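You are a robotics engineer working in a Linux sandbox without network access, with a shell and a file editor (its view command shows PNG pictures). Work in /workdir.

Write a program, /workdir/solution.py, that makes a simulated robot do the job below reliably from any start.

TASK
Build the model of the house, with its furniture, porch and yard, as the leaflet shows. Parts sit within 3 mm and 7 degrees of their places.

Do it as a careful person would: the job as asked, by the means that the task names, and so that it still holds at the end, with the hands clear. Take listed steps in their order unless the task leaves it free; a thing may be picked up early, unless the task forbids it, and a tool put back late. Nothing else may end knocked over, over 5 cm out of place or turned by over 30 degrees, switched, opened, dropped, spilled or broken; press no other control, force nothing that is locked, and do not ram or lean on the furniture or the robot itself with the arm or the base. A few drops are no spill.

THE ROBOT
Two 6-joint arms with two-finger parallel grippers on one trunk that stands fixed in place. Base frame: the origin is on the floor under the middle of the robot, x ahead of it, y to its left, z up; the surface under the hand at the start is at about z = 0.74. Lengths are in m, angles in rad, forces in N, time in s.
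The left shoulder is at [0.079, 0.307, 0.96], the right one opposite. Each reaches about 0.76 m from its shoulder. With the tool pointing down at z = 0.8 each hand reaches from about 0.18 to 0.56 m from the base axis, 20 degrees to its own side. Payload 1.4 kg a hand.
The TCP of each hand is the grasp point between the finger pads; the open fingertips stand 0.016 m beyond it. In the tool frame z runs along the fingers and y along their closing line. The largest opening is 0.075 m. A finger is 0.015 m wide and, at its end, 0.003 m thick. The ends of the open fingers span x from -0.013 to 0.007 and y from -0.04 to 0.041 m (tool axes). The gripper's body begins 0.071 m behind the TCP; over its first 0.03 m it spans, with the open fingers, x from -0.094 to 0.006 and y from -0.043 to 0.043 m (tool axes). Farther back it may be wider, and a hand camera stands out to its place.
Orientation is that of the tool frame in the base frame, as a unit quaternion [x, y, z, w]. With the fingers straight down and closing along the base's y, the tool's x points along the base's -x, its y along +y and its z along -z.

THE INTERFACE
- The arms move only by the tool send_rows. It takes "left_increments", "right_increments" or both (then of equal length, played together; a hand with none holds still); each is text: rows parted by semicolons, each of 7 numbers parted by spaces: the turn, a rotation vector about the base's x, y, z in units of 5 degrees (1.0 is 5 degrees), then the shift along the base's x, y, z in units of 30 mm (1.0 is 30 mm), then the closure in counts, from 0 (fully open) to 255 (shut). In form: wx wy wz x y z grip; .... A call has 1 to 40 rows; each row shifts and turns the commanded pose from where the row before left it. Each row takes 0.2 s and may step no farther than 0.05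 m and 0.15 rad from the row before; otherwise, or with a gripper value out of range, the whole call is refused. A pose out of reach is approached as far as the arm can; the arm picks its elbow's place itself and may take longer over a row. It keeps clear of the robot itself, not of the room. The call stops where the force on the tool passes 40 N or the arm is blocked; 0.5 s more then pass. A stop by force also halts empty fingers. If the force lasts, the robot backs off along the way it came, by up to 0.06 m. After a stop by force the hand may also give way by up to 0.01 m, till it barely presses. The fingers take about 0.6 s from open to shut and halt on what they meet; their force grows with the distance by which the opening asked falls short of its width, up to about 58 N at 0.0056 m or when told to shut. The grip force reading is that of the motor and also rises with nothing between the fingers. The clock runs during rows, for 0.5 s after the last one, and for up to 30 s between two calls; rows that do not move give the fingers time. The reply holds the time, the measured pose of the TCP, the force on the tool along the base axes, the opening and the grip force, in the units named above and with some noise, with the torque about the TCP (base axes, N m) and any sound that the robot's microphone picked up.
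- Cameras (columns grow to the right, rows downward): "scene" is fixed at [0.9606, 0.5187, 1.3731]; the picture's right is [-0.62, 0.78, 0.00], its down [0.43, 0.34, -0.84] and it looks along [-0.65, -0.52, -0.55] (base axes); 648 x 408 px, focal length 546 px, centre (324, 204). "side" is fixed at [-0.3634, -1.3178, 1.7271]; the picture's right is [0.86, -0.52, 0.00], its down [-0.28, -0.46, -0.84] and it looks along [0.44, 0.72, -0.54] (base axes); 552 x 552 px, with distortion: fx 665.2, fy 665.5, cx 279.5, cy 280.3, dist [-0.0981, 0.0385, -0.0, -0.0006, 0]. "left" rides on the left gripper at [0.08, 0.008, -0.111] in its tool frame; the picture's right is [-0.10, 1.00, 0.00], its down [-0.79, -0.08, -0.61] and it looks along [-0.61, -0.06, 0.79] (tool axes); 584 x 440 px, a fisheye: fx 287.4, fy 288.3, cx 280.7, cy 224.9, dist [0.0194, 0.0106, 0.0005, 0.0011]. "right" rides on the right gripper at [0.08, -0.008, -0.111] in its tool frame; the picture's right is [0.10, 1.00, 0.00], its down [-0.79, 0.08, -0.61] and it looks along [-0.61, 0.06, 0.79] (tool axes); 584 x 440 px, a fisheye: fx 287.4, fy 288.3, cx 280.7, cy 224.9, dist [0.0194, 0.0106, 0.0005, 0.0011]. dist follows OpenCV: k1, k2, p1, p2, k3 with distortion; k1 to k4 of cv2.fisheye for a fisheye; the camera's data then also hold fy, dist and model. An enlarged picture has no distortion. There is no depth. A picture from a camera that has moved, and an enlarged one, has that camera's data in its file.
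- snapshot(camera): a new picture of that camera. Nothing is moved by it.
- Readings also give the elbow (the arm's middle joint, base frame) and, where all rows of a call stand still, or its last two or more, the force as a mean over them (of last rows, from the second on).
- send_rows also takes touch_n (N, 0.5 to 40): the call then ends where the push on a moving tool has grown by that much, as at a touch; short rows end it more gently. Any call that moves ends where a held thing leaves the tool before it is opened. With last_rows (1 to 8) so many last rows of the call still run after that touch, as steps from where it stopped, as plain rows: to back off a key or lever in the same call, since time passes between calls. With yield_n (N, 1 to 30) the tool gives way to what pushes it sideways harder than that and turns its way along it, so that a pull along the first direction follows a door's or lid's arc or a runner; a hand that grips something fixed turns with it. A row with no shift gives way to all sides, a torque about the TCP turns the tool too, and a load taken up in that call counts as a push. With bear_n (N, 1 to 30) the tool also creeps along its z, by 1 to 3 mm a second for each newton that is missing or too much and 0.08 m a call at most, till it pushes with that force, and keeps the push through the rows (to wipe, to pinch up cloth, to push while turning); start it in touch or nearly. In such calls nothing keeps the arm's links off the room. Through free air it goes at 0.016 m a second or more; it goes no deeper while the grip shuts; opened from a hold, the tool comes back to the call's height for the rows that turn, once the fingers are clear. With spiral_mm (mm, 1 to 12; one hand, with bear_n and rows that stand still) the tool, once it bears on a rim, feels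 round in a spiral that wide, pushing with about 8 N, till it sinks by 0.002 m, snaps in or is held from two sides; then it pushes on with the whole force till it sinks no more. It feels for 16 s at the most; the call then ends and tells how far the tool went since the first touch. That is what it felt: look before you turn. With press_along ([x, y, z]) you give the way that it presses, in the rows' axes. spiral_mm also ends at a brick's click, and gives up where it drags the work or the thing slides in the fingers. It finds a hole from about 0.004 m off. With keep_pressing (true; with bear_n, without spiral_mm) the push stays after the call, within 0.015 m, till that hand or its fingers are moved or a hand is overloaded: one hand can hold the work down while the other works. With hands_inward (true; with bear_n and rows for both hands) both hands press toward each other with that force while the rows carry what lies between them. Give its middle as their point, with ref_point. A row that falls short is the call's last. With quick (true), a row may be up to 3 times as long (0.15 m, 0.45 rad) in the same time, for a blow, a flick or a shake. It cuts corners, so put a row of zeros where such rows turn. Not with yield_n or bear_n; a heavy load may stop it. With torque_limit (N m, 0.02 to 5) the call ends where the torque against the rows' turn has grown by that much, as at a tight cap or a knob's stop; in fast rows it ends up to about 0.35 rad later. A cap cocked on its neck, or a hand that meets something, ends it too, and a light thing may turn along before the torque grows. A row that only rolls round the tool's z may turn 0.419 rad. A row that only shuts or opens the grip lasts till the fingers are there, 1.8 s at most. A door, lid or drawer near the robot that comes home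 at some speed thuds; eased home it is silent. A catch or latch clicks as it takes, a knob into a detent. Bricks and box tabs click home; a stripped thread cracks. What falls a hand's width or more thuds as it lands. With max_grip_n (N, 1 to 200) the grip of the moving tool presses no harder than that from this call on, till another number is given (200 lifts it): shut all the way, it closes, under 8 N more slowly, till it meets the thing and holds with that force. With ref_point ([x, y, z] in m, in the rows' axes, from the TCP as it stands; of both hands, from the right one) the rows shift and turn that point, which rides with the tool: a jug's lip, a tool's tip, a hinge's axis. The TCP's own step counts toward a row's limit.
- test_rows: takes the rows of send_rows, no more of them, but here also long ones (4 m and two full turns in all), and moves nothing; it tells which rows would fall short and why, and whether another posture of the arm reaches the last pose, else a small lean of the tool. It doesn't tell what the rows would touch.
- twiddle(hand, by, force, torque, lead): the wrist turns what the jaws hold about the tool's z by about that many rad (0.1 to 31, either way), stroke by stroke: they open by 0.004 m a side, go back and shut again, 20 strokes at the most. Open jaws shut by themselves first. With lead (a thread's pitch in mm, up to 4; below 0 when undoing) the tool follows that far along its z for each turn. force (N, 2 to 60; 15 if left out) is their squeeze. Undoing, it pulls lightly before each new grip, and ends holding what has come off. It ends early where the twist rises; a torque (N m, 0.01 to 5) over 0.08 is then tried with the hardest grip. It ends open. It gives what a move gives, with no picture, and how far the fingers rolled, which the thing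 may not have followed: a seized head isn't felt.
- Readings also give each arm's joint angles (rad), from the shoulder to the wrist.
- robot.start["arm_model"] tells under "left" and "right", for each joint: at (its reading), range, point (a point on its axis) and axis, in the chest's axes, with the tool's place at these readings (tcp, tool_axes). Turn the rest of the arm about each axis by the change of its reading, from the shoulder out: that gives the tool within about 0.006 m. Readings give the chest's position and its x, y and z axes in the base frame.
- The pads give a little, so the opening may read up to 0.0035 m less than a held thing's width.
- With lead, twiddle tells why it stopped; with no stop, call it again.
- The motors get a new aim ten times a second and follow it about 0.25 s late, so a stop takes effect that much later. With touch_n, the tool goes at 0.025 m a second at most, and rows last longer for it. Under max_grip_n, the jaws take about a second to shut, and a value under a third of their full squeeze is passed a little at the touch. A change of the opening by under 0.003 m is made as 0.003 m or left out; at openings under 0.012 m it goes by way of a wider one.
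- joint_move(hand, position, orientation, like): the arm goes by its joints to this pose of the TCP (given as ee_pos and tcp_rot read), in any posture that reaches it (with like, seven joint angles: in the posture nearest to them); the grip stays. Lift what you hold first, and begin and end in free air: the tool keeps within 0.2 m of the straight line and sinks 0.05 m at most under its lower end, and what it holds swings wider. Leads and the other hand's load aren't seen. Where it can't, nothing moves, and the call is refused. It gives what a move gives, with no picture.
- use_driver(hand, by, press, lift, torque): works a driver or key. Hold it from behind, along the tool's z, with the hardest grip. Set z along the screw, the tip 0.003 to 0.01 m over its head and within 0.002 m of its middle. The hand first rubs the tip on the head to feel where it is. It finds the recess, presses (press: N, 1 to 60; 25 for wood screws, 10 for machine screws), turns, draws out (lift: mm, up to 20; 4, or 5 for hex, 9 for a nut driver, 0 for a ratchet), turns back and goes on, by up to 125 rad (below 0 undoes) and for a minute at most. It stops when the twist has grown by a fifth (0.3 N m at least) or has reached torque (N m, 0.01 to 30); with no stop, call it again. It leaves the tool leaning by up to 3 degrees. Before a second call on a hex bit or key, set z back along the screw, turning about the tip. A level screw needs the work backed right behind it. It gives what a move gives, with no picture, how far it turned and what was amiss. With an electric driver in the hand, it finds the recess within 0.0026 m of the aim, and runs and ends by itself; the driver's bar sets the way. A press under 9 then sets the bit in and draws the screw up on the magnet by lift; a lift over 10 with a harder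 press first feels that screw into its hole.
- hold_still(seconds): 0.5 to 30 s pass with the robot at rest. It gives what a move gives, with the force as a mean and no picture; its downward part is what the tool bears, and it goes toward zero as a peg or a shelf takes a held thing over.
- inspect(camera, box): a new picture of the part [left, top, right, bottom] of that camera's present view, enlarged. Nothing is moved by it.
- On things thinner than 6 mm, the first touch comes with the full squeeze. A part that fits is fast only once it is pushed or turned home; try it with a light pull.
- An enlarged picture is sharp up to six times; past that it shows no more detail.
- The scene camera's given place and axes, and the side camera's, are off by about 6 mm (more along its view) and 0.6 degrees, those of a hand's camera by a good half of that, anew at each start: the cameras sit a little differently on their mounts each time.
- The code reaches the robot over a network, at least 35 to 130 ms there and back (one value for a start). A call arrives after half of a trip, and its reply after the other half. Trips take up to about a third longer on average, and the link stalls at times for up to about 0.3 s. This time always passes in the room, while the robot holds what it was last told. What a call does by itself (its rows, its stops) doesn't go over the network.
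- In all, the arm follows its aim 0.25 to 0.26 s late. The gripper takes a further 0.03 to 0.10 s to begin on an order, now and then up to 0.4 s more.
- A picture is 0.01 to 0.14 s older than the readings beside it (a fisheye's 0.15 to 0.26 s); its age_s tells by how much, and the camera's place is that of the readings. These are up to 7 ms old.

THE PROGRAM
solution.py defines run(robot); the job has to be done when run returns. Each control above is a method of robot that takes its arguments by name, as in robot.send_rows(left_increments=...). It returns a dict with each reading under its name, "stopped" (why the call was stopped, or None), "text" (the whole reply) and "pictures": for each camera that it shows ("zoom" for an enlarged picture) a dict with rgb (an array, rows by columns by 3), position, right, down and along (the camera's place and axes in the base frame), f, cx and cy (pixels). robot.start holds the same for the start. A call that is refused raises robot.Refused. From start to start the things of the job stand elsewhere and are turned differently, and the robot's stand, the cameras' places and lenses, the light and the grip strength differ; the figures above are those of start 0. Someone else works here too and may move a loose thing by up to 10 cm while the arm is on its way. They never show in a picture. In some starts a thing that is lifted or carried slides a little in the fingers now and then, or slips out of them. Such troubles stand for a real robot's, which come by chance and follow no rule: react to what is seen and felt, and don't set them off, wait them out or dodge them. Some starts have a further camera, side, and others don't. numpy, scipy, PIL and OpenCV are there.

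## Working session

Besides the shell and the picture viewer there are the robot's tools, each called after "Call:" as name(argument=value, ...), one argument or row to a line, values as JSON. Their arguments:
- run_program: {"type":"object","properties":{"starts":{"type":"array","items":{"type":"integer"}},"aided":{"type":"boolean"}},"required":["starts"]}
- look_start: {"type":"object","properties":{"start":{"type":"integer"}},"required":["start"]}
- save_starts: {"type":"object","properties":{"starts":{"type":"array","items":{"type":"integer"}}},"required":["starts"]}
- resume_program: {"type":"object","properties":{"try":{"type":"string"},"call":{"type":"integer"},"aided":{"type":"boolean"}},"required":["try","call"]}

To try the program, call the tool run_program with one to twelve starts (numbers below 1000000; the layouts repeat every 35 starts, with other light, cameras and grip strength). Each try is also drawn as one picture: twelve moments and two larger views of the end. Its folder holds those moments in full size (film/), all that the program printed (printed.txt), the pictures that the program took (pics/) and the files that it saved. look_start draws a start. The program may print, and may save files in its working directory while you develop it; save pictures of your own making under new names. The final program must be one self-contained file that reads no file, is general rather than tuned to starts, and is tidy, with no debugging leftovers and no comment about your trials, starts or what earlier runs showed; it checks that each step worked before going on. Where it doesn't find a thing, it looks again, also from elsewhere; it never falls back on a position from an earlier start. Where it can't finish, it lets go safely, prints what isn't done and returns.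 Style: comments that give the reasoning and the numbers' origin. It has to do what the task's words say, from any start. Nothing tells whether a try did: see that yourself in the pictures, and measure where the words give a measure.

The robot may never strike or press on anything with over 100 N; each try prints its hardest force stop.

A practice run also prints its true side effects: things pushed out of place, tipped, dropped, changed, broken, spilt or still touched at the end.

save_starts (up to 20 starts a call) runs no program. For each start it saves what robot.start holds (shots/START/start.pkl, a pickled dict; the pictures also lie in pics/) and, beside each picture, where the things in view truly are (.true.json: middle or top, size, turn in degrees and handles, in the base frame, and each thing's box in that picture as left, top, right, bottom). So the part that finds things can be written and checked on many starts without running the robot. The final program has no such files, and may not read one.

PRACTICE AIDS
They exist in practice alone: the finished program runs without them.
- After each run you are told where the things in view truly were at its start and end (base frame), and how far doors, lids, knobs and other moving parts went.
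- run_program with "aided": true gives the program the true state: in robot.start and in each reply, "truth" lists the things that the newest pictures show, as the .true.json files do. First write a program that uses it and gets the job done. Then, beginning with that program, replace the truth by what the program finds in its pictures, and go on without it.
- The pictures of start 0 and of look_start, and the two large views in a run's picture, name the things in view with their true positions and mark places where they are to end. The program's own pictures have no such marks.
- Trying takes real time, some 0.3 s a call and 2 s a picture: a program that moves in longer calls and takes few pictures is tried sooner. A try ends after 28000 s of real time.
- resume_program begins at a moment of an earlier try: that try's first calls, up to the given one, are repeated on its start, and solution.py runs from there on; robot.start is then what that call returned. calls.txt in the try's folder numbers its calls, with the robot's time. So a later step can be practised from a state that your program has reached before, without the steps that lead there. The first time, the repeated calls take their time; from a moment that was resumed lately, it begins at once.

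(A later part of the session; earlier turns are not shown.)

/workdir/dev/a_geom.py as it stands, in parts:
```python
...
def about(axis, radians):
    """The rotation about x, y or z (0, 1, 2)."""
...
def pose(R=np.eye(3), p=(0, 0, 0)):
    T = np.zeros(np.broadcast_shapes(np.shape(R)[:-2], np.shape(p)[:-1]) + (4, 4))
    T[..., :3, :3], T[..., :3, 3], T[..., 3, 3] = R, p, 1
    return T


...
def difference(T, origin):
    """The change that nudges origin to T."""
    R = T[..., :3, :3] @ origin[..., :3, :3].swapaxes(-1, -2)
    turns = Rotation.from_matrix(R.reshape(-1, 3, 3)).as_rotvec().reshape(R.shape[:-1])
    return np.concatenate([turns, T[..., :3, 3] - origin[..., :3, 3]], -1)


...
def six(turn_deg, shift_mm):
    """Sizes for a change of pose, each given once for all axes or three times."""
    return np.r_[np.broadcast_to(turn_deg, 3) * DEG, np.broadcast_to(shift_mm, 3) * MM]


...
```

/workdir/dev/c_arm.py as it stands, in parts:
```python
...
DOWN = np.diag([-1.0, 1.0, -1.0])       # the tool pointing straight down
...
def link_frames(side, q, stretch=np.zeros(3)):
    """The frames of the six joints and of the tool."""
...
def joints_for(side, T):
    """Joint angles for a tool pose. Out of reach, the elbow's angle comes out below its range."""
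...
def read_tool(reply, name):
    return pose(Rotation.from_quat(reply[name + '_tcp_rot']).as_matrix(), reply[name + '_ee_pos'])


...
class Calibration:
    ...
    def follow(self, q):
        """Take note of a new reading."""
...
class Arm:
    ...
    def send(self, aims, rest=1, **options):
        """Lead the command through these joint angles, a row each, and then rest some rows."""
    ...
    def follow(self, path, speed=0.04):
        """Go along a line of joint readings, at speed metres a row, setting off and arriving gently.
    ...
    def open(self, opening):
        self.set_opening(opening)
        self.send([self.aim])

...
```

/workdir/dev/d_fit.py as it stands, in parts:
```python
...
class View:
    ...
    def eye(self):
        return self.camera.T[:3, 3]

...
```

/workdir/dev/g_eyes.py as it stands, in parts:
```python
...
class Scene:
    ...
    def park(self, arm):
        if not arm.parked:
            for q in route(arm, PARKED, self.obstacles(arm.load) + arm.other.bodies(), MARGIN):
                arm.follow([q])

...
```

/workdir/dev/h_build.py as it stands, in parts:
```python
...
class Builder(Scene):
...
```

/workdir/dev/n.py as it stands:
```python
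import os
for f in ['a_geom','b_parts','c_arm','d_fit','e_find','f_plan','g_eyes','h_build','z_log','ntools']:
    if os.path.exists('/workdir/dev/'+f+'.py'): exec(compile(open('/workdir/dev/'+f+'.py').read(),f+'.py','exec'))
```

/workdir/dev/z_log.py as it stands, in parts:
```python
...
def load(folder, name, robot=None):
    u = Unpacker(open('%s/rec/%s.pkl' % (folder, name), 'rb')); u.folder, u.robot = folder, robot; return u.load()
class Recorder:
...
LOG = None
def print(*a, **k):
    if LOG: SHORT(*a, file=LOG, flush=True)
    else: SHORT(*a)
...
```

```bash
cd /workdir/runs/016_start0; ls; sed -n '5,7p;45,46p' calls.txt | cut -c1-600; cd ../../dev; cat > x2.py <<'E'
exec(open('n.py').read())
import re
rows=[l for l in open('../runs/016_start0/log.txt') if ' aim ' in l]
q0 = joints_for(1, pose(about(2, -1.0) @ DOWN, (0.37, 0.02, 0.9)))
np.set_printoptions(formatter={'float': lambda v: '%5.1f' % v})
for l in rows[:44]:
    a,q,lead=[np.array(re.findall(r'-?\d+\.\d',s),float)*1e-3 for s in re.findall(r'\[(.*?)\]',l)]
    A=link_frames(1,q0+q+lead)[-1]; Q=link_frames(1,q0+q)[-1]; O=link_frames(1,q0)[-1]
    print(l.split()[0],difference(A,O)*1e3,difference(Q,O)*1e3,difference(Q,A)*1e3)
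moves,s=pickle.load(open('../runs/015_start0/rec/moves.pkl','rb')); print(moves[92][1]); print(moves[92][2]['text'])
E
python3 x2.py
```

```text
calls.txt
film
film.png
log.txt
pics
printed.txt
rec
solution.py
5 13.1 s send_rows
6 13.8 s send_rows
7 14.6 s send_rows
45 64.0 s send_rows
46 66.8 s send_rows
step [  4.3   9.5   1.9  -2.4  -1.3  -2.7] [ -1.8   3.6   2.0  -1.9   0.2   0.2] [ -6.0  -5.9   0.1   0.5   1.4   2.9]
step [  7.1   9.5   1.8  -2.9  -1.6  -3.9] [  1.1   6.3   0.9  -2.3  -0.2  -2.0] [ -6.1  -3.2  -0.9   0.7   1.3   1.9]
step [ 10.0   9.5   1.9  -3.5  -1.9  -5.2] [  3.8   9.2   0.7  -3.4  -0.9  -3.2] [ -6.2  -0.3  -1.2   0.1   1.0   2.0]
step [ 12.9   9.7   1.8  -4.0  -2.2  -6.5] [ 13.4   9.0  -1.1  -4.4  -2.1  -4.7] [  0.6  -0.7  -2.9  -0.4   0.1   1.8]
step [ 15.6   9.5   1.9  -4.4  -2.5  -7.7] [ 10.8   7.7  -1.0  -4.2  -2.5  -5.2] [ -4.8  -1.7  -2.9   0.3  -0.0   2.5]
step [ 18.4   9.5   1.8  -5.0  -2.9  -9.0] [ 12.3   9.2  -0.8  -4.4  -2.1  -6.7] [ -6.1  -0.3  -2.6   0.6   0.7   2.3]
step [ 21.4   9.7   1.7  -5.5  -3.1 -10.3] [ 15.9  13.0   0.5  -5.9  -2.0  -8.3] [ -5.5   3.3  -1.2  -0.4   1.1   2.0]
step [ 24.3   9.6   1.8  -6.0  -3.4 -11.6] [ 19.9   8.1  -0.3  -4.3  -2.6  -9.5] [ -4.4  -1.5  -2.1   1.7   0.8   2.1]
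step [ 27.0   9.5   1.7  -6.6  -3.7 -12.8] [ 21.8   9.5  -1.5  -6.2  -3.9  -9.8] [ -5.2   0.0  -3.2   0.4  -0.1   3.0]
step [ 29.9   9.5   1.6  -7.1  -4.0 -14.1] [ 26.3  14.5  -2.0  -7.6  -2.9 -13.0] [ -3.6   5.0  -3.5  -0.5   1.1   1.1]
step [ 27.1   9.6   1.6  -6.6  -3.7 -12.9] [ 27.2  15.1  -1.7  -7.7  -2.5 -12.8] [  0.1   5.5  -3.3  -1.1   1.2   0.0]
step [ 24.2   9.6   1.8  -6.1  -3.5 -11.6] [ 19.4   7.3   0.6  -4.9  -3.6 -10.7] [ -4.8  -2.2  -1.2   1.1  -0.2   0.9]
step [ 21.3   9.6   1.8  -5.5  -3.2 -10.3] [ 20.2  10.0   3.5  -5.7  -3.6 -10.7] [ -1.1   0.4   1.7  -0.1  -0.4  -0.4]
step [ 18.5   9.6   1.7  -5.0  -2.8  -9.0] [ 20.1  10.6   2.6  -5.6  -3.2 -10.6] [  1.6   1.0   0.9  -0.5  -0.4  -1.6]
step [ 15.7   9.7   1.9  -4.5  -2.5  -7.8] [ 19.8  10.0   3.0  -5.2  -3.2  -9.2] [  4.1   0.3   1.1  -0.7  -0.7  -1.5]
step [ 12.8   9.6   1.9  -4.0  -2.2  -6.5] [ 17.9   8.2   4.9  -4.2  -3.3  -6.9] [  5.1  -1.4   3.0  -0.3  -1.1  -0.4]
step [ 10.0   9.6   1.9  -3.5  -1.9  -5.2] [ 11.7   7.3   7.6  -2.9  -3.0  -6.9] [  1.8  -2.3   5.7   0.5  -1.1  -1.7]
step [  7.1   9.4   1.8  -2.9  -1.6  -3.9] [ 14.5  11.8   8.1  -3.0  -1.7  -6.9] [  7.5   2.4   6.2  -0.1  -0.1  -3.0]
step [  4.2   9.4   2.0  -2.4  -1.2  -2.6] [ 15.7  12.5   7.8  -3.2  -1.5  -5.8] [ 11.6   3.0   5.7  -0.8  -0.3  -3.2]
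step [  1.3   9.3   1.8  -1.9  -0.9  -1.3] [  7.9  14.0   0.1  -2.0  -1.2  -4.8] [  6.6   4.8  -1.7  -0.1  -0.3  -3.5]
step [ -1.4   9.4   1.9  -1.4  -0.6  -0.1] [  7.2  13.2   1.0  -2.1  -1.1  -3.9] [  8.6   3.8  -0.9  -0.7  -0.5  -3.8]
step [ -4.2   9.4   1.9  -1.0  -0.2   1.2] [  7.5  13.5   1.0  -2.1  -1.1  -3.1] [ 11.7   4.1  -1.0  -1.2  -0.8  -4.2]
step [ -7.2   9.1   1.9  -0.4   0.1   2.5] [  1.6  11.6   4.9  -0.6  -1.1  -2.5] [  8.8   2.5   3.0  -0.1  -1.2  -5.0]
step [-10.0   9.0   1.9   0.1   0.4   3.8] [  1.0  13.2   3.7  -1.1  -0.8  -0.6] [ 10.9   4.2   1.8  -1.2  -1.2  -4.3]
step [ -7.1   9.2   1.9  -0.4   0.1   2.5] [ -0.1  12.8   3.4  -1.0  -1.2  -0.9] [  7.0   3.6   1.5  -0.6  -1.3  -3.3]
step [ -4.3   9.3   1.9  -0.9  -0.2   1.2] [ -0.2  12.7   3.4  -0.9  -1.3  -0.9] [  4.0   3.4   1.5   0.0  -1.0  -2.2]
step [ -1.4   9.3   1.9  -1.4  -0.6  -0.1] [  7.0  17.0   2.5  -2.9   0.4  -2.2] [  8.3   7.7   0.5  -1.5   1.0  -2.1]
step [  1.4   9.4   1.9  -1.9  -0.9  -1.3] [  3.6  16.2   2.6  -2.7  -0.5  -2.4] [  2.2   6.8   0.6  -0.7   0.4  -1.1]
step [  4.4   9.5   1.8  -2.4  -1.2  -2.7] [  3.8  16.2   0.6  -3.5  -1.1  -2.3] [ -0.7   6.7  -1.2  -1.1   0.1   0.4]
step [  7.2   9.5   1.8  -2.9  -1.6  -3.9] [  7.7  12.7   0.7  -3.5  -1.1  -3.0] [  0.5   3.1  -1.1  -0.5   0.5   0.9]
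fast [  1.6  11.9   2.6  -2.6  -0.9  -1.6] [ -2.4  17.8   1.3  -3.0  -0.5   0.1] [ -3.9   5.9  -1.3  -0.4   0.3   1.7]
fast [ -1.9   8.5  -2.0  -2.4  -3.2  -2.2] [ -3.5   9.0  -3.7  -2.5  -2.7  -0.7] [ -1.6   0.5  -1.7  -0.1   0.4   1.5]
fast [ -4.3   5.8   7.8   1.0   0.1  -0.4] [ -7.4   7.9   7.0   0.1   0.6   1.7] [ -3.0   2.2  -0.8  -0.9   0.6   2.2]
fast [  4.8  15.8   1.8  -3.3  -0.8  -2.4] [  4.2  17.3  -2.2  -4.1   0.8   0.1] [ -0.6   1.5  -4.0  -0.8   1.6   2.5]
fast [ -2.8   7.1  -0.2  -2.0  -2.8  -1.2] [ -4.3  11.3  -3.1  -2.3  -1.9   0.4] [ -1.6   4.2  -2.9  -0.2   0.9   1.6]
fast [  2.2   9.4   6.0  -1.2   0.2  -0.9] [ -2.4   7.6   4.8  -1.2   0.4   2.0] [ -4.6  -1.8  -1.2  -0.0   0.2   2.9]
fast [  3.3  16.7   8.4  -3.2   0.2  -1.5] [  3.7  16.9   8.2  -2.6   0.9   0.0] [  0.5   0.2  -0.2   0.6   0.7   1.6]
fastrest [  6.2   8.0   3.6  -2.9  -1.7  -2.5] [  3.3  10.4   3.6  -1.8  -0.4  -0.5] [ -2.9   2.4   0.0   1.1   1.3   2.0]
fastrest [  2.3  10.4  -1.6  -3.3  -2.9  -3.3] [  1.5  15.0  -4.4  -3.0  -1.7  -2.9] [ -0.9   4.7  -2.9   0.3   1.2   0.4]
fastrest [  2.0  15.2   3.8  -1.8   0.5  -2.1] [ -3.6  18.8   1.7  -2.0   1.1  -0.0] [ -5.6   3.6  -2.0  -0.1   0.5   2.1]
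fastrest [  2.3   8.9   2.3  -1.9   0.1  -1.1] [ -0.1  12.7   3.6  -1.3   0.6   0.9] [ -2.3   3.8   1.3   0.7   0.5   2.0]
fastrest [  1.0   8.7  -0.9  -2.7  -3.0  -3.6] [ -0.7   9.5  -4.1  -1.5  -2.2  -1.6] [ -1.8   0.8  -3.2   1.2   0.8   2.0]
fastrest [ -0.2  10.6   1.7  -3.3  -2.0  -2.0] [  0.8  13.1   1.5  -2.4  -1.5  -2.0] [  1.0   2.5  -0.2   0.9   0.5  -0.0]
fastrest [  3.8  13.5  -1.5  -2.0  -1.0  -3.9] [  1.2  14.4  -3.9  -1.6  -1.2  -2.5] [ -2.5   0.9  -2.5   0.4  -0.3   1.5]
{'left_increments': '0.05888 -0.16677 -0.10629 0.16958 0.10731 0.36129 255;0.00000 0.00000 0.00000 0.00000 0.00000 0.00000 255;-0.01328 0.07175 0.02276 -0.06198 -0.02281 -0.11706 255;-0.01285 0.07183 0.02300 -0.06282 -0.02197 -0.11659 255;-0.00750 0.04313 0.01391 -0.03809 -0.01277 -0.06973 255;-0.00491 0.02877 0.00932 -0.02556 -0.00834 -0.04639 255;0.00000 0.00000 0.00000 0.00000 0.00000 0.00000 255'}
t: 306.8
left_ee_pos: [0.3891, 0.0595, 0.7982]
left_tcp_rot: [0.76, 0.649, 0.005, -0.003]
left_ft_force: [0.1, 0.4, 0.3]
left_wrist_torque: [0.03, 0.01, -0.02]
left_opening: 0.0498
left_grip_force: 33.9
left_joint angles: [0.726, 0.773, 0.0, 1.492, 0.88, 1.581, -1.0]
left_elbow: [0.2131, 0.164, 1.149]
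right_ee_pos: [0.3149, -0.1172, 0.9071]
right_tcp_rot: [-0.208, 0.885, 0.377, 0.179]
right_ft_force: [-1.0, -0.6, -0.2]
right_wrist_torque: [0.03, -0.03, 0.0]
right_opening: 0.075
right_grip_force: 0.0
right_joint angles: [0.257, -0.003, 0.0, 2.32, 0.34, 0.829, -0.014]
right_elbow: [0.078, -0.295, 1.2242]
left joints allow a turn about the tool's z of: [1.047, -3.142]
chest position: [-0.0001, -0.0, 0.96]
chest axes: [[1.0, 0.0, 0.0], [0.0, 1.0, 0.0], [0.0, 0.0, 1.0]]
```

```bash
cd /workdir/dev; cat > z_exp.py <<'E'
def run(robot):
    global LOG
    robot = Recorder(robot); LOG = open('log.txt', 'w'); b = Builder(robot); arm = b.arms[0]
    np.set_printoptions(formatter={'float': lambda v: '%5.1f' % v})
    b.park(arm.other)
    q0 = joints_for(1, pose(about(2, -1.0) @ DOWN, (0.37, 0.02, 0.95))); arm.follow([q0]); O = [read_tool(robot.last, 'left')]
    def go(t, rows, **k):
        r = robot.send_rows(left_increments=';'.join(' '.join('%.5f' % v for v in row) + ' 0' for row in rows), **k); T = read_tool(r, 'left')
        print(t, len(rows), 'cmd', np.sum(rows, 0) * six(5, 30) * 1e3, 'got', difference(T, O[-1]) * 1e3, 't %.1f' % r['t'], r['stopped']); O.append(T)
    x, z = np.eye(6)[3], np.eye(6)[5]
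    go('pre', [x * .2])
    for v in (.004, .004, .014, -.2, -.004, -.014): go('ramp', [x * v] * (40 if abs(v) < .1 else 1))
    for v in (0, 1e-4, .003, .01, .03, .1):
        for k in range(6): go('tiny%g' % v, [x * v * (-1) ** k])
    for k in range(8): go('down', [-z * .1] * 2)
    go('up', [z * .8] * 2)
    for k in range(8): go('downtouch', [-z * .1] * 2, touch_n=20)
    go('up', [z * .8] * 2)
    for k in range(8): go('downtail', [-z * .18, -z * .01, -z * .01])
    go('up', [z * .8] * 2)
    for k in range(8): go('downyield', [-z * .1] * 2, yield_n=20)
E
./mk z_exp.py
```

```text
(no output)
```

Call:
run_program(
  starts=[0],
)

```text
start 0: the program ran to its end; ended at 118 s after 80 calls; force stops 0; side effects: none; picture: runs/017_start0/film.png
truly, at the start (base frame, m): model lawn base middle [0.345, -0.031, 0.76], turned -94.0 degrees; brick doorway wall middle [0.245, 0.2, 0.788], turned -90.0 degrees; long brick wall middle [0.335, 0.2, 0.788], turned -90.0 degrees; short brick wall middle [0.44, 0.135, 0.788], turned 0.0 degrees; short brick wall middle [0.44, 0.225, 0.788], turned 0.0 degrees; long blue wall middle [0.2, 0.2, 0.788], turned -90.0 degrees; long blue wall middle [0.29, 0.2, 0.788], turned -90.0 degrees; short blue wall middle [0.44, 0.18, 0.788], turned 0.0 degrees; short blue wall middle [0.44, 0.27, 0.788], turned 0.0 degrees; tiny dining table middle [0.215, 0.335, 0.764], turned -90.0 degrees; tiny sofa middle [0.314, 0.432, 0.755], turned 177.0 degrees; tiny bed middle [0.295, 0.365, 0.764], turned 99.0 degrees; porch column middle [0.47, -0.44, 0.785], turned -90.0 degrees; porch column middle [0.26, -0.44, 0.785], turned -90.0 degrees; porch roof middle [0.432, 0.313, 0.761], turned -170.0 degrees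; model tree middle [0.315, -0.44, 0.786], turned -90.0 degrees
truly, at the end (base frame, m): model lawn base middle [0.345, -0.031, 0.76], turned -94.0 degrees; brick doorway wall middle [0.245, 0.2, 0.788], turned -90.0 degrees; long brick wall middle [0.335, 0.2, 0.788], turned -90.0 degrees; short brick wall middle [0.44, 0.135, 0.788], turned 0.0 degrees; short brick wall middle [0.44, 0.225, 0.788], turned 0.0 degrees; long blue wall middle [0.2, 0.2, 0.788], turned -90.0 degrees; long blue wall middle [0.29, 0.2, 0.788], turned -90.0 degrees; short blue wall middle [0.44, 0.18, 0.788], turned 0.0 degrees; short blue wall middle [0.44, 0.27, 0.788], turned 0.0 degrees; tiny dining table middle [0.215, 0.335, 0.764], turned -90.0 degrees; tiny sofa middle [0.314, 0.432, 0.755], turned 177.0 degrees; tiny bed middle [0.295, 0.365, 0.764], turned 99.0 degrees; porch column middle [0.47, -0.44, 0.785], turned -90.0 degrees; porch column middle [0.26, -0.44, 0.785], turned -90.0 degrees; porch roof middle [0.432, 0.313, 0.761], turned -170.0 degrees; model tree middle [0.315, -0.44, 0.786], turned -90.0 degrees
```

```bash
cd /workdir/runs/017_start0; sed 's/cmd \[ *-\?0.0 *-\?0.0 *-\?0.0/[/' log.txt | cut -c1-120
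```

```text
pre 1 [   6.0   0.0   0.0] got [ -8.5 -11.3   1.8   5.1  -3.0  -1.8] t 12.2 None
ramp 40 [   4.8   0.0   0.0] got [  0.2   4.5  -0.0   1.0   1.5  -0.7] t 20.7 None
ramp 40 [   4.8   0.0   0.0] got [ -6.5  -7.8   0.0   5.1  -0.4  -0.4] t 29.3 None
ramp 40 [  16.8   0.0   0.0] got [ -7.5  -9.6  -4.4  10.8   2.6  -3.6] t 37.8 None
ramp 1 [  -6.0   0.0   0.0] got [ 13.1  15.6  -0.1  -4.2   1.7  -3.5] t 38.7 None
ramp 40 [  -4.8   0.0   0.0] got [ 10.2  10.4  -0.0  -6.8   3.2   1.8] t 47.2 None
ramp 40 [ -16.8   0.0   0.0] got [  0.0   0.0   0.0 -15.9   0.0  -0.1] t 55.8 None
tiny0 1 [   0.0   0.0   0.0] got [  0.0   0.0   0.0   0.0   0.0   0.0] t 56.5 None
tiny0 1 [   0.0   0.0   0.0] got [  0.0   0.0   0.0   0.0   0.0   0.0] t 57.3 None
tiny0 1 [   0.0   0.0   0.0] got [  0.0   0.0   0.0   0.0   0.0   0.0] t 58.0 None
tiny0 1 [   0.0   0.0   0.0] got [  0.0   0.0   0.0  -0.1   0.0   0.0] t 58.8 None
tiny0 1 [   0.0   0.0   0.0] got [  0.0   0.0   0.0   0.0   0.0   0.0] t 59.5 None
tiny0 1 [   0.0   0.0   0.0] got [  0.0  -0.0  -1.8   0.0   0.0   0.1] t 60.3 None
tiny0.0001 1 [   0.0   0.0   0.0] got [  0.0   0.0   0.0   0.0   0.0   0.0] t 61.0 None
tiny0.0001 1 [  -0.0   0.0   0.0] got [  0.0   0.0   0.0   0.0   0.0   0.0] t 61.8 None
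tiny0.0001 1 [   0.0   0.0   0.0] got [  0.0   0.0   0.0   0.0   0.0   0.0] t 62.5 None
tiny0.0001 1 [  -0.0   0.0   0.0] got [  0.0   0.0   0.0  -0.1  -0.1   0.0] t 63.3 None
tiny0.0001 1 [   0.0   0.0   0.0] got [  0.0   0.0   0.0   0.0   0.0   0.0] t 64.0 None
tiny0.0001 1 [  -0.0   0.0   0.0] got [  0.0   0.0   0.0   0.0   0.0   0.0] t 64.8 None
tiny0.003 1 [   0.1   0.0   0.0] got [  0.0   0.0   0.0   0.0   0.0   0.0] t 65.5 None
tiny0.003 1 [  -0.1   0.0   0.0] got [  0.0   0.0   0.0   0.0   0.0   0.0] t 66.3 None
tiny0.003 1 [   0.1   0.0   0.0] got [  0.0   0.0   0.0   0.0   0.0   0.0] t 67.1 None
tiny0.003 1 [  -0.1   0.0   0.0] got [  0.0   0.0   0.0   0.0   0.0   0.0] t 67.8 None
tiny0.003 1 [   0.1   0.0   0.0] got [  0.0   0.0   0.0   0.0   0.0   0.0] t 68.6 None
tiny0.003 1 [  -0.1   0.0   0.0] got [  0.0   0.0   0.0  -0.1   0.0   0.0] t 69.3 None
tiny0.01 1 [   0.3   0.0   0.0] got [ -0.0   0.0   1.8  -0.4  -0.2   0.5] t 70.0 None
tiny0.01 1 [  -0.3   0.0   0.0] got [  0.0   0.0   0.0   0.0   0.0   0.1] t 70.8 None
tiny0.01 1 [   0.3   0.0   0.0] got [ -3.7  -2.5   0.0   0.9  -0.6   1.0] t 71.5 None
tiny0.01 1 [  -0.3   0.0   0.0] got [ -1.0  -1.8   0.0   0.0  -0.1   0.1] t 72.3 None
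tiny0.01 1 [   0.3   0.0   0.0] got [  0.0   0.0   0.0   0.0   0.0   0.0] t 73.1 None
tiny0.01 1 [  -0.3   0.0   0.0] got [  0.0   0.0   0.0   0.0   0.0   0.0] t 73.8 None
tiny0.03 1 [   0.9   0.0   0.0] got [  0.0   0.0   0.0   0.1   0.0   0.0] t 74.6 None
tiny0.03 1 [  -0.9   0.0   0.0] got [  1.0   1.8  -0.0  -0.1   0.4  -0.1] t 75.3 None
tiny0.03 1 [   0.9   0.0   0.0] got [ -4.6  -4.3   0.0   0.6  -0.7   0.8] t 76.1 None
tiny0.03 1 [  -0.9   0.0   0.0] got [  4.6   4.3  -0.0  -0.7   0.7  -1.0] t 76.8 None
tiny0.03 1 [   0.9   0.0   0.0] got [ -4.6  -4.3   1.8   1.7  -0.1   1.2] t 77.6 None
tiny0.03 1 [  -0.9   0.0   0.0] got [  2.7   0.8  -1.8  -0.8  -0.6  -0.3] t 78.3 None
tiny0.1 1 [   3.0   0.0   0.0] got [ -4.6  -4.3   2.7   1.9  -0.1   1.3] t 79.0 None
tiny0.1 1 [  -3.0   0.0   0.0] got [  1.9   3.5  -2.7  -1.0  -0.2  -0.9] t 79.8 None
tiny0.1 1 [   3.0   0.0   0.0] got [ -2.9  -5.2   2.7   1.9  -0.2   1.4] t 80.6 None
tiny0.1 1 [  -3.0   0.0   0.0] got [  0.2   4.4  -2.8  -1.4   0.0  -0.5] t 81.3 None
tiny0.1 1 [   3.0   0.0   0.0] got [ -0.2  -4.5   1.8   1.2  -0.3   1.4] t 82.1 None
tiny0.1 1 [  -3.0   0.0   0.0] got [  3.9   7.0  -1.8  -1.9   0.6  -1.8] t 82.8 None
down 2 [   0.0   0.0  -6.0] got [  9.3   8.6  -0.0  -1.6   1.5  -8.3] t 83.8 None
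down 2 [   0.0   0.0  -6.0] got [  0.0  -0.0  -1.8  -0.8  -0.7  -6.0] t 84.7 None
down 2 [   0.0   0.0  -6.0] got [ -1.0  -1.7   1.8   0.9   0.4  -5.8] t 85.7 None
down 2 [   0.0   0.0  -6.0] got [  1.0   1.8   2.7   0.0   1.1  -5.4] t 86.6 None
down 2 [   0.0   0.0  -6.0] got [ -0.0  -0.0  -2.7  -0.5  -0.9  -6.4] t 87.6 None
down 2 [   0.0   0.0  -6.0] got [ -3.7  -2.5   0.0   0.3  -0.2  -4.8] t 88.5 None
down 2 [   0.0   0.0  -6.0] got [  1.8  -1.0   0.0   0.2  -0.1  -6.1] t 89.5 None
down 2 [   0.0   0.0  -6.0] got [ -3.7  -2.5   0.0   0.6  -0.4  -4.9] t 90.4 None
up 2 [   0.0   0.0  48.0] got [-10.2 -10.4   0.0   0.7  -0.1  49.5] t 91.3 None
downtouch 2 [   0.0   0.0  -6.0] got [  7.5   9.6  -0.1  -2.0   0.7  -6.8] t 92.3 None
downtouch 2 [   0.0   0.0  -6.0] got [  3.7   2.5  -0.0   0.4  -0.3  -5.9] t 93.2 None
downtouch 2 [   0.0   0.0  -6.0] got [  0.0   0.0   0.0   0.7  -0.3  -7.5] t 94.2 None
downtouch 2 [   0.0   0.0  -6.0] got [  4.6   4.3   2.7  -0.1   1.7  -7.5] t 95.1 None
downtouch 2 [   0.0   0.0  -6.0] got [ -3.7  -2.6  -2.7  -0.8  -1.0  -6.1] t 96.1 None
downtouch 2 [   0.0   0.0  -6.0] got [ -1.0  -1.8   0.0   0.0  -0.8  -5.3] t 97.0 None
downtouch 2 [   0.0   0.0  -6.0] got [  0.0   0.0   0.0   0.6   0.2  -5.1] t 98.0 None
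downtouch 2 [   0.0   0.0  -6.0] got [  0.0   0.0   0.0  -0.7   0.6  -6.6] t 98.9 None
up 2 [   0.0   0.0  48.0] got [-12.1 -13.9  -1.7   2.3  -2.3  49.6] t 99.9 None
downtail 3 [   0.0   0.0  -6.0] got [ 11.2  12.1   1.7  -1.9   1.6  -6.7] t 101.0 None
downtail 3 [   0.0   0.0  -6.0] got [  1.0   1.8  -0.0   0.2   0.0  -6.7] t 102.2 None
downtail 3 [   0.0   0.0  -6.0] got [  5.6   6.1  -0.0  -1.0   1.0  -7.7] t 103.3 None
downtail 3 [   0.0   0.0  -6.0] got [ -1.0  -1.8   0.0   0.3  -0.4  -5.4] t 104.5 None
downtail 3 [   0.0   0.0  -6.0] got [ -5.6  -6.1   0.0   1.0   0.1  -4.8] t 105.6 None
downtail 3 [   0.0   0.0  -6.0] got [  1.9   3.5  -0.0  -0.8   0.0  -7.1] t 106.8 None
downtail 3 [   0.0   0.0  -6.0] got [  1.8  -1.0   0.0  -0.3   0.0  -5.5] t 107.9 None
downtail 3 [   0.0   0.0  -6.0] got [ -3.7  -2.5   0.0   0.9  -0.7  -4.2] t 109.1 None
up 2 [   0.0   0.0  48.0] got [-11.2 -12.1   0.0   1.3  -0.9  49.8] t 110.0 None
downyield 2 [   0.0   0.0  -6.0] got [  9.3   8.6  -0.0  -0.9   1.6  -6.5] t 111.0 None
downyield 2 [   0.0   0.0  -6.0] got [ -0.8   2.7   2.7   0.1  -0.5  -6.8] t 111.9 None
downyield 2 [   0.0   0.0  -6.0] got [  2.7   0.8  -2.7  -0.3  -0.1  -7.0] t 112.9 None
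downyield 2 [   0.0   0.0  -6.0] got [  1.9   3.5  -0.0  -0.6   0.0  -7.6] t 113.8 None
downyield 2 [   0.0   0.0  -6.0] got [  2.7   0.8   2.7   0.9   1.0  -6.8] t 114.8 None
downyield 2 [   0.0   0.0  -6.0] got [ -3.7  -2.6   0.0   0.3   0.0  -5.3] t 115.7 None
downyield 2 [   0.0   0.0  -6.0] got [  1.0   1.7  -2.7  -1.0  -0.9  -5.8] t 116.7 None
downyield 2 [   0.0   0.0  -6.0] got [ -1.0  -1.7   2.7   0.5   0.3  -5.6] t 117.6 None
```

```bash
cd /workdir/dev; cat > z_exp.py <<'E'
def run(robot):
    global LOG
    robot = Recorder(robot); LOG = open('log.txt', 'w'); b = Builder(robot); arm = b.arms[0]
    np.set_printoptions(formatter={'float': lambda v: '%5.1f' % v})
    b.park(arm.other)
    q0 = joints_for(1, pose(about(2, -1.0) @ DOWN, (0.37, 0.02, 0.95))); arm.follow([q0]); a0 = arm.aim.copy(); E = np.eye(6)
    def note(t): print(t, 'aim', (arm.aim - a0) * 1e3, 'lead', (arm.aim - arm.q) * 1e3)
    h = np.array([1, 1, 1, -1, 1, 1])
    def probe(t):
        arm.send([a0 - 0.05 * h, a0 - 0.05 * h, a0 - 0.025 * h, a0]); note(t)
    for k in range(8): probe('same')
    for k in range(3):
        arm.send([a0 + 0.002 * h * (-1) ** i for i in range(38)] + [a0]); probe('alt2')
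    for k in range(3):
        arm.send([a0 + 0.02 * h * (-1) ** i for i in range(38)] + [a0]); probe('alt20')
    for size in (0.0003, 0.001, 0.003):
      for k in range(2):
        arm.send([a0 + size * h * i for i in range(1, 39)]); note('ramp%g' % size); arm.send([(a0 + arm.aim) / 2, a0]); probe('after')
    for k in range(22): arm.send([arm.aim + 0.001 * E[2]], rest=0); note('j3')
    probe('end')
E
./mk z_exp.py
```

```text
(no output)
```

Call:
run_program(
  starts=[0],
)

```text
start 0: the program crashed; ended at 12 s after 3 calls; force stops 0; side effects: none; picture: runs/018_start0/film.png
truly, at the start (base frame, m): model lawn base middle [0.345, -0.031, 0.76], turned -94.0 degrees; brick doorway wall middle [0.245, 0.2, 0.788], turned -90.0 degrees; long brick wall middle [0.335, 0.2, 0.788], turned -90.0 degrees; short brick wall middle [0.44, 0.135, 0.788], turned 0.0 degrees; short brick wall middle [0.44, 0.225, 0.788], turned 0.0 degrees; long blue wall middle [0.2, 0.2, 0.788], turned -90.0 degrees; long blue wall middle [0.29, 0.2, 0.788], turned -90.0 degrees; short blue wall middle [0.44, 0.18, 0.788], turned 0.0 degrees; short blue wall middle [0.44, 0.27, 0.788], turned 0.0 degrees; tiny dining table middle [0.215, 0.335, 0.764], turned -90.0 degrees; tiny sofa middle [0.314, 0.432, 0.755], turned 177.0 degrees; tiny bed middle [0.295, 0.365, 0.764], turned 99.0 degrees; porch column middle [0.47, -0.44, 0.785], turned -90.0 degrees; porch column middle [0.26, -0.44, 0.785], turned -90.0 degrees; porch roof middle [0.432, 0.313, 0.761], turned -170.0 degrees; model tree middle [0.315, -0.44, 0.786], turned -90.0 degrees
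truly, at the end (base frame, m): model lawn base middle [0.345, -0.031, 0.76], turned -94.0 degrees; brick doorway wall middle [0.245, 0.2, 0.788], turned -90.0 degrees; long brick wall middle [0.335, 0.2, 0.788], turned -90.0 degrees; short brick wall middle [0.44, 0.135, 0.788], turned 0.0 degrees; short brick wall middle [0.44, 0.225, 0.788], turned 0.0 degrees; long blue wall middle [0.2, 0.2, 0.788], turned -90.0 degrees; long blue wall middle [0.29, 0.2, 0.788], turned -90.0 degrees; short blue wall middle [0.44, 0.18, 0.788], turned 0.0 degrees; short blue wall middle [0.44, 0.27, 0.788], turned 0.0 degrees; tiny dining table middle [0.215, 0.335, 0.764], turned -90.0 degrees; tiny sofa middle [0.314, 0.432, 0.755], turned 177.0 degrees; tiny bed middle [0.295, 0.365, 0.764], turned 99.0 degrees; porch column middle [0.47, -0.44, 0.785], turned -90.0 degrees; porch column middle [0.26, -0.44, 0.785], turned -90.0 degrees; porch roof middle [0.432, 0.313, 0.761], turned -170.0 degrees; model tree middle [0.315, -0.44, 0.786], turned -90.0 degrees
Traceback (most recent call last):
  File "solution.py", line 2088, in run
    for k in range(8): probe('same')
                       ~~~~~^^^^^^^^
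  File "solution.py", line 2087, in probe
    arm.send([a0 - 0.05 * h, a0 - 0.05 * h, a0 - 0.025 * h, a0]); note(t)
    ~~~~~~~~^^^^^^^^^^^^^^^^^^^^^^^^^^^^^^^^^^^^^^^^^^^^^^^^^^^^
  File "solution.py", line 1995, in <lambda>
    new = lambda *a, **k: f(old, *a, **k)
                          ~^^^^^^^^^^^^^^
  File "solution.py", line 2050, in _
    old(self, aims, *a, **k); LAST.setdefault('sends', []).append((self.name, np.array(aims), self.q, self.trend, bool(self.load), calls(self)))
    ~~~^^^^^^^^^^^^^^^^^^^^^
  File "solution.py", line 744, in send
    raise Trouble(f"the {self.name} arm stopped: {reply['stopped'] or 'a pose was out of reach'}")
devclasses.Trouble: the left arm stopped: a pose was out of reach
```

```bash
cd /workdir/runs/018_start0; cat log.txt | sed -E 's/^(same|alt2|alt20|after) aim \[[^]]*\]/\1/' | cut -c1-120
```

```text
(no output)
```

```bash
cd /workdir/dev; cat > /tmp/t.py <<'E'
exec(open('n.py').read())
for z in (.8,.9,.95): print(joints_for(1, pose(about(2, -1.0) @ DOWN, (0.37, 0.02, z))))
E
python3 /tmp/t.py; sed -i 's/(0.37, 0.02, 0.95)/(0.37, 0.02, 0.84)/; s/arm.follow(\[q0\]);/arm.follow([joints_for(1, pose(about(2, -1.0) @ DOWN, (0.35, 0.05, 0.92))), q0]);/; s/a0 - 0.05 \* h, a0 - 0.05 \* h, a0 - 0.025 \* h/a0 - 0.04 * h, a0 - 0.04 * h, a0 - 0.02 * h/; s/(0.0003, 0.001, 0.003)/(-0.0003, -0.001, -0.003)/' z_exp.py; ./mk z_exp.py
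```

```text
[ 0.76   0.882  1.284  0.976  1.571 -0.24 ]
[ 0.76   0.793  1.037  1.311  1.571 -0.24 ]
[ 0.76   0.821  0.789  1.532  1.571 -0.24 ]
```

Call:
run_program(
  starts=[0],
)

```text
start 0: the program ran to its end; ended at 169 s after 63 calls; force stops 0; side effects: none; picture: runs/019_start0/film.png
truly, at the start (base frame, m): model lawn base middle [0.345, -0.031, 0.76], turned -94.0 degrees; brick doorway wall middle [0.245, 0.2, 0.788], turned -90.0 degrees; long brick wall middle [0.335, 0.2, 0.788], turned -90.0 degrees; short brick wall middle [0.44, 0.135, 0.788], turned 0.0 degrees; short brick wall middle [0.44, 0.225, 0.788], turned 0.0 degrees; long blue wall middle [0.2, 0.2, 0.788], turned -90.0 degrees; long blue wall middle [0.29, 0.2, 0.788], turned -90.0 degrees; short blue wall middle [0.44, 0.18, 0.788], turned 0.0 degrees; short blue wall middle [0.44, 0.27, 0.788], turned 0.0 degrees; tiny dining table middle [0.215, 0.335, 0.764], turned -90.0 degrees; tiny sofa middle [0.314, 0.432, 0.755], turned 177.0 degrees; tiny bed middle [0.295, 0.365, 0.764], turned 99.0 degrees; porch column middle [0.47, -0.44, 0.785], turned -90.0 degrees; porch column middle [0.26, -0.44, 0.785], turned -90.0 degrees; porch roof middle [0.432, 0.313, 0.761], turned -170.0 degrees; model tree middle [0.315, -0.44, 0.786], turned -90.0 degrees
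truly, at the end (base frame, m): model lawn base middle [0.401, -0.042, 0.76], turned -95.0 degrees; brick doorway wall middle [0.245, 0.2, 0.788], turned -90.0 degrees; long brick wall middle [0.335, 0.2, 0.788], turned -90.0 degrees; short brick wall middle [0.44, 0.135, 0.788], turned 0.0 degrees; short brick wall middle [0.44, 0.225, 0.788], turned 0.0 degrees; long blue wall middle [0.2, 0.2, 0.788], turned -90.0 degrees; long blue wall middle [0.29, 0.2, 0.788], turned -90.0 degrees; short blue wall middle [0.44, 0.18, 0.788], turned 0.0 degrees; short blue wall middle [0.44, 0.27, 0.788], turned 0.0 degrees; tiny dining table middle [0.215, 0.335, 0.764], turned -90.0 degrees; tiny sofa middle [0.314, 0.432, 0.755], turned 177.0 degrees; tiny bed middle [0.295, 0.365, 0.764], turned 99.0 degrees; porch column middle [0.47, -0.44, 0.785], turned -90.0 degrees; porch column middle [0.26, -0.44, 0.785], turned -90.0 degrees; porch roof middle [0.432, 0.313, 0.761], turned -170.0 degrees; model tree middle [0.315, -0.44, 0.786], turned -90.0 degrees
```

```bash
cd /workdir/runs/019_start0; cat log.txt | sed -E 's/^(same|alt2|alt20|after) aim \[[^]]*\]/\1/' | cut -c1-120
```

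```text
same lead [  1.0   7.1   0.6  -4.6   8.3   0.6]
same lead [  2.6   7.3   4.2  -8.0   6.4   4.4]
same lead [  3.2   9.6  -7.8  -1.2   6.3   6.7]
same lead [  2.0  18.2  -9.7  -0.5   6.5   3.2]
same lead [  2.6  14.1  -5.2  -5.3   4.3   4.8]
same lead [  2.3  17.3 -13.5   0.5   4.6   4.9]
same lead [  2.6  17.2 -11.6   0.4   8.1   5.0]
same lead [  2.4  16.0 -13.7   6.3   6.5   2.8]
alt2 lead [  0.9  17.2 -14.9   0.2   4.5   0.9]
alt2 lead [  2.1  17.5 -13.5   0.2   4.8   0.7]
alt2 lead [  2.6  21.1 -25.5   7.6   6.3   2.8]
alt20 lead [ -0.7  16.8 -20.5  11.0   5.9  -0.2]
alt20 lead [  2.6  16.2  -7.1  -1.4   3.2   0.8]
alt20 lead [  1.0  15.4 -19.4   7.0   4.5   0.9]
ramp-0.0003 aim [-11.4 -11.4 -11.4  11.4 -11.4 -11.4] lead [ -5.3   4.5  -6.8   3.1  -5.2  -8.8]
after lead [ -3.7  10.4  -7.8  -5.0  -0.7  -0.8]
ramp-0.0003 aim [-11.4 -11.4 -11.4  11.4 -11.4 -11.4] lead [ -7.6  -1.4  -0.3  -2.5  -5.0  -8.8]
after lead [ -4.8   2.3  16.7 -20.5   1.6  -2.7]
ramp-0.001 aim [-38.0 -38.0 -38.0  38.0 -38.0 -38.0] lead [ -9.4 -11.6  -0.6  -2.9 -10.8 -12.6]
after lead [ -5.9   7.3  -4.7   0.0  -0.7  -6.0]
ramp-0.001 aim [-38.0 -38.0 -38.0  38.0 -38.0 -38.0] lead [-10.4  -8.6 -10.1   7.2  -8.9 -16.3]
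after lead [ -7.5   7.1 -17.1   5.9   1.2 -11.3]
ramp-0.003 aim [-114.0 -114.0 -114.0 114.0 -114.0 -114.0] lead [-12.4  -4.4 -20.1  11.1 -14.8 -13.4]
after lead [ -2.1  14.0 -19.0   6.9   3.6  -0.5]
ramp-0.003 aim [-114.0 -114.0 -114.0 114.0 -114.0 -114.0] lead [-11.9  -0.4 -27.0  16.8 -11.6 -17.0]
after lead [ -5.9  11.4 -22.6  10.6   1.2  -9.4]
j3 aim [  0.0   0.0   1.0   0.0   0.0   0.0] lead [ -5.7  11.0 -21.2  10.1   1.1  -9.3]
j3 aim [  0.0   0.0   2.0   0.0   0.0   0.0] lead [ -5.8  10.8 -20.1  10.3   1.1  -9.3]
j3 aim [  0.0   0.0   3.0   0.0   0.0   0.0] lead [ -5.7  11.6 -19.3   8.9   1.1  -9.3]
j3 aim [  0.0   0.0   4.0   0.0   0.0   0.0] lead [ -5.0   3.5 -12.7   6.0   1.9  -9.6]
j3 aim [  0.0   0.0   5.0   0.0   0.0   0.0] lead [ -4.9   3.8 -11.8   6.8   1.4  -9.6]
j3 aim [  0.0   0.0   6.0   0.0   0.0   0.0] lead [ -4.9   3.8 -10.8   6.8   1.4  -9.6]
j3 aim [  0.0   0.0   7.0   0.0   0.0   0.0] lead [ -6.2   3.6  -9.9   6.8   1.1  -9.4]
j3 aim [  0.0   0.0   8.0   0.0   0.0   0.0] lead [ -6.4   4.1 -19.3  10.8   1.6  -9.5]
j3 aim [  0.0   0.0   9.0   0.0   0.0   0.0] lead [ -6.6   3.9 -14.4   9.0  -3.3  -9.5]
j3 aim [  0.0   0.0  10.0   0.0   0.0   0.0] lead [ -6.5   4.0 -13.5   8.9  -3.3  -9.5]
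j3 aim [  0.0   0.0  11.0   0.0   0.0   0.0] lead [ -6.6   4.0 -12.6   8.8  -3.3  -9.6]
j3 aim [  0.0   0.0  12.0   0.0   0.0   0.0] lead [ -6.5   2.4  -9.6   4.2  -2.7  -9.5]
j3 aim [  0.0   0.0  13.0   0.0   0.0   0.0] lead [ -6.0   2.7  -8.6   4.7  -3.4  -9.4]
j3 aim [  0.0   0.0  14.0   0.0   0.0   0.0] lead [ -6.0   2.4  -7.4   4.6  -3.4  -9.4]
j3 aim [  0.0   0.0  15.0   0.0   0.0   0.0] lead [ -6.5   2.2  -7.2   5.9  -3.2  -9.6]
j3 aim [  0.0   0.0  16.0   0.0   0.0   0.0] lead [ -6.4   3.6 -16.7   9.1  -3.3  -9.5]
j3 aim [  0.0   0.0  17.0   0.0   0.0   0.0] lead [ -6.2   2.8 -15.3   7.4  -3.3  -9.4]
j3 aim [  0.0   0.0  18.0   0.0   0.0   0.0] lead [ -6.2   2.8 -14.3   7.4  -3.3  -9.4]
j3 aim [  0.0   0.0  19.0   0.0   0.0   0.0] lead [ -6.2   2.8 -13.3   7.4  -3.3  -9.4]
j3 aim [  0.0   0.0  20.0   0.0   0.0   0.0] lead [ -5.9   2.8 -15.2  11.0  -3.4  -9.3]
j3 aim [  0.0   0.0  21.0   0.0   0.0   0.0] lead [ -5.9   2.6 -15.1   8.4  -2.8  -9.4]
j3 aim [  0.0   0.0  22.0   0.0   0.0   0.0] lead [ -5.3   3.0 -14.1   9.0  -3.1  -9.2]
end aim [  0.0   0.0   0.0   0.0   0.0   0.0] lead [ -6.3   4.8  -6.8   0.5  -2.8  -6.2]
```

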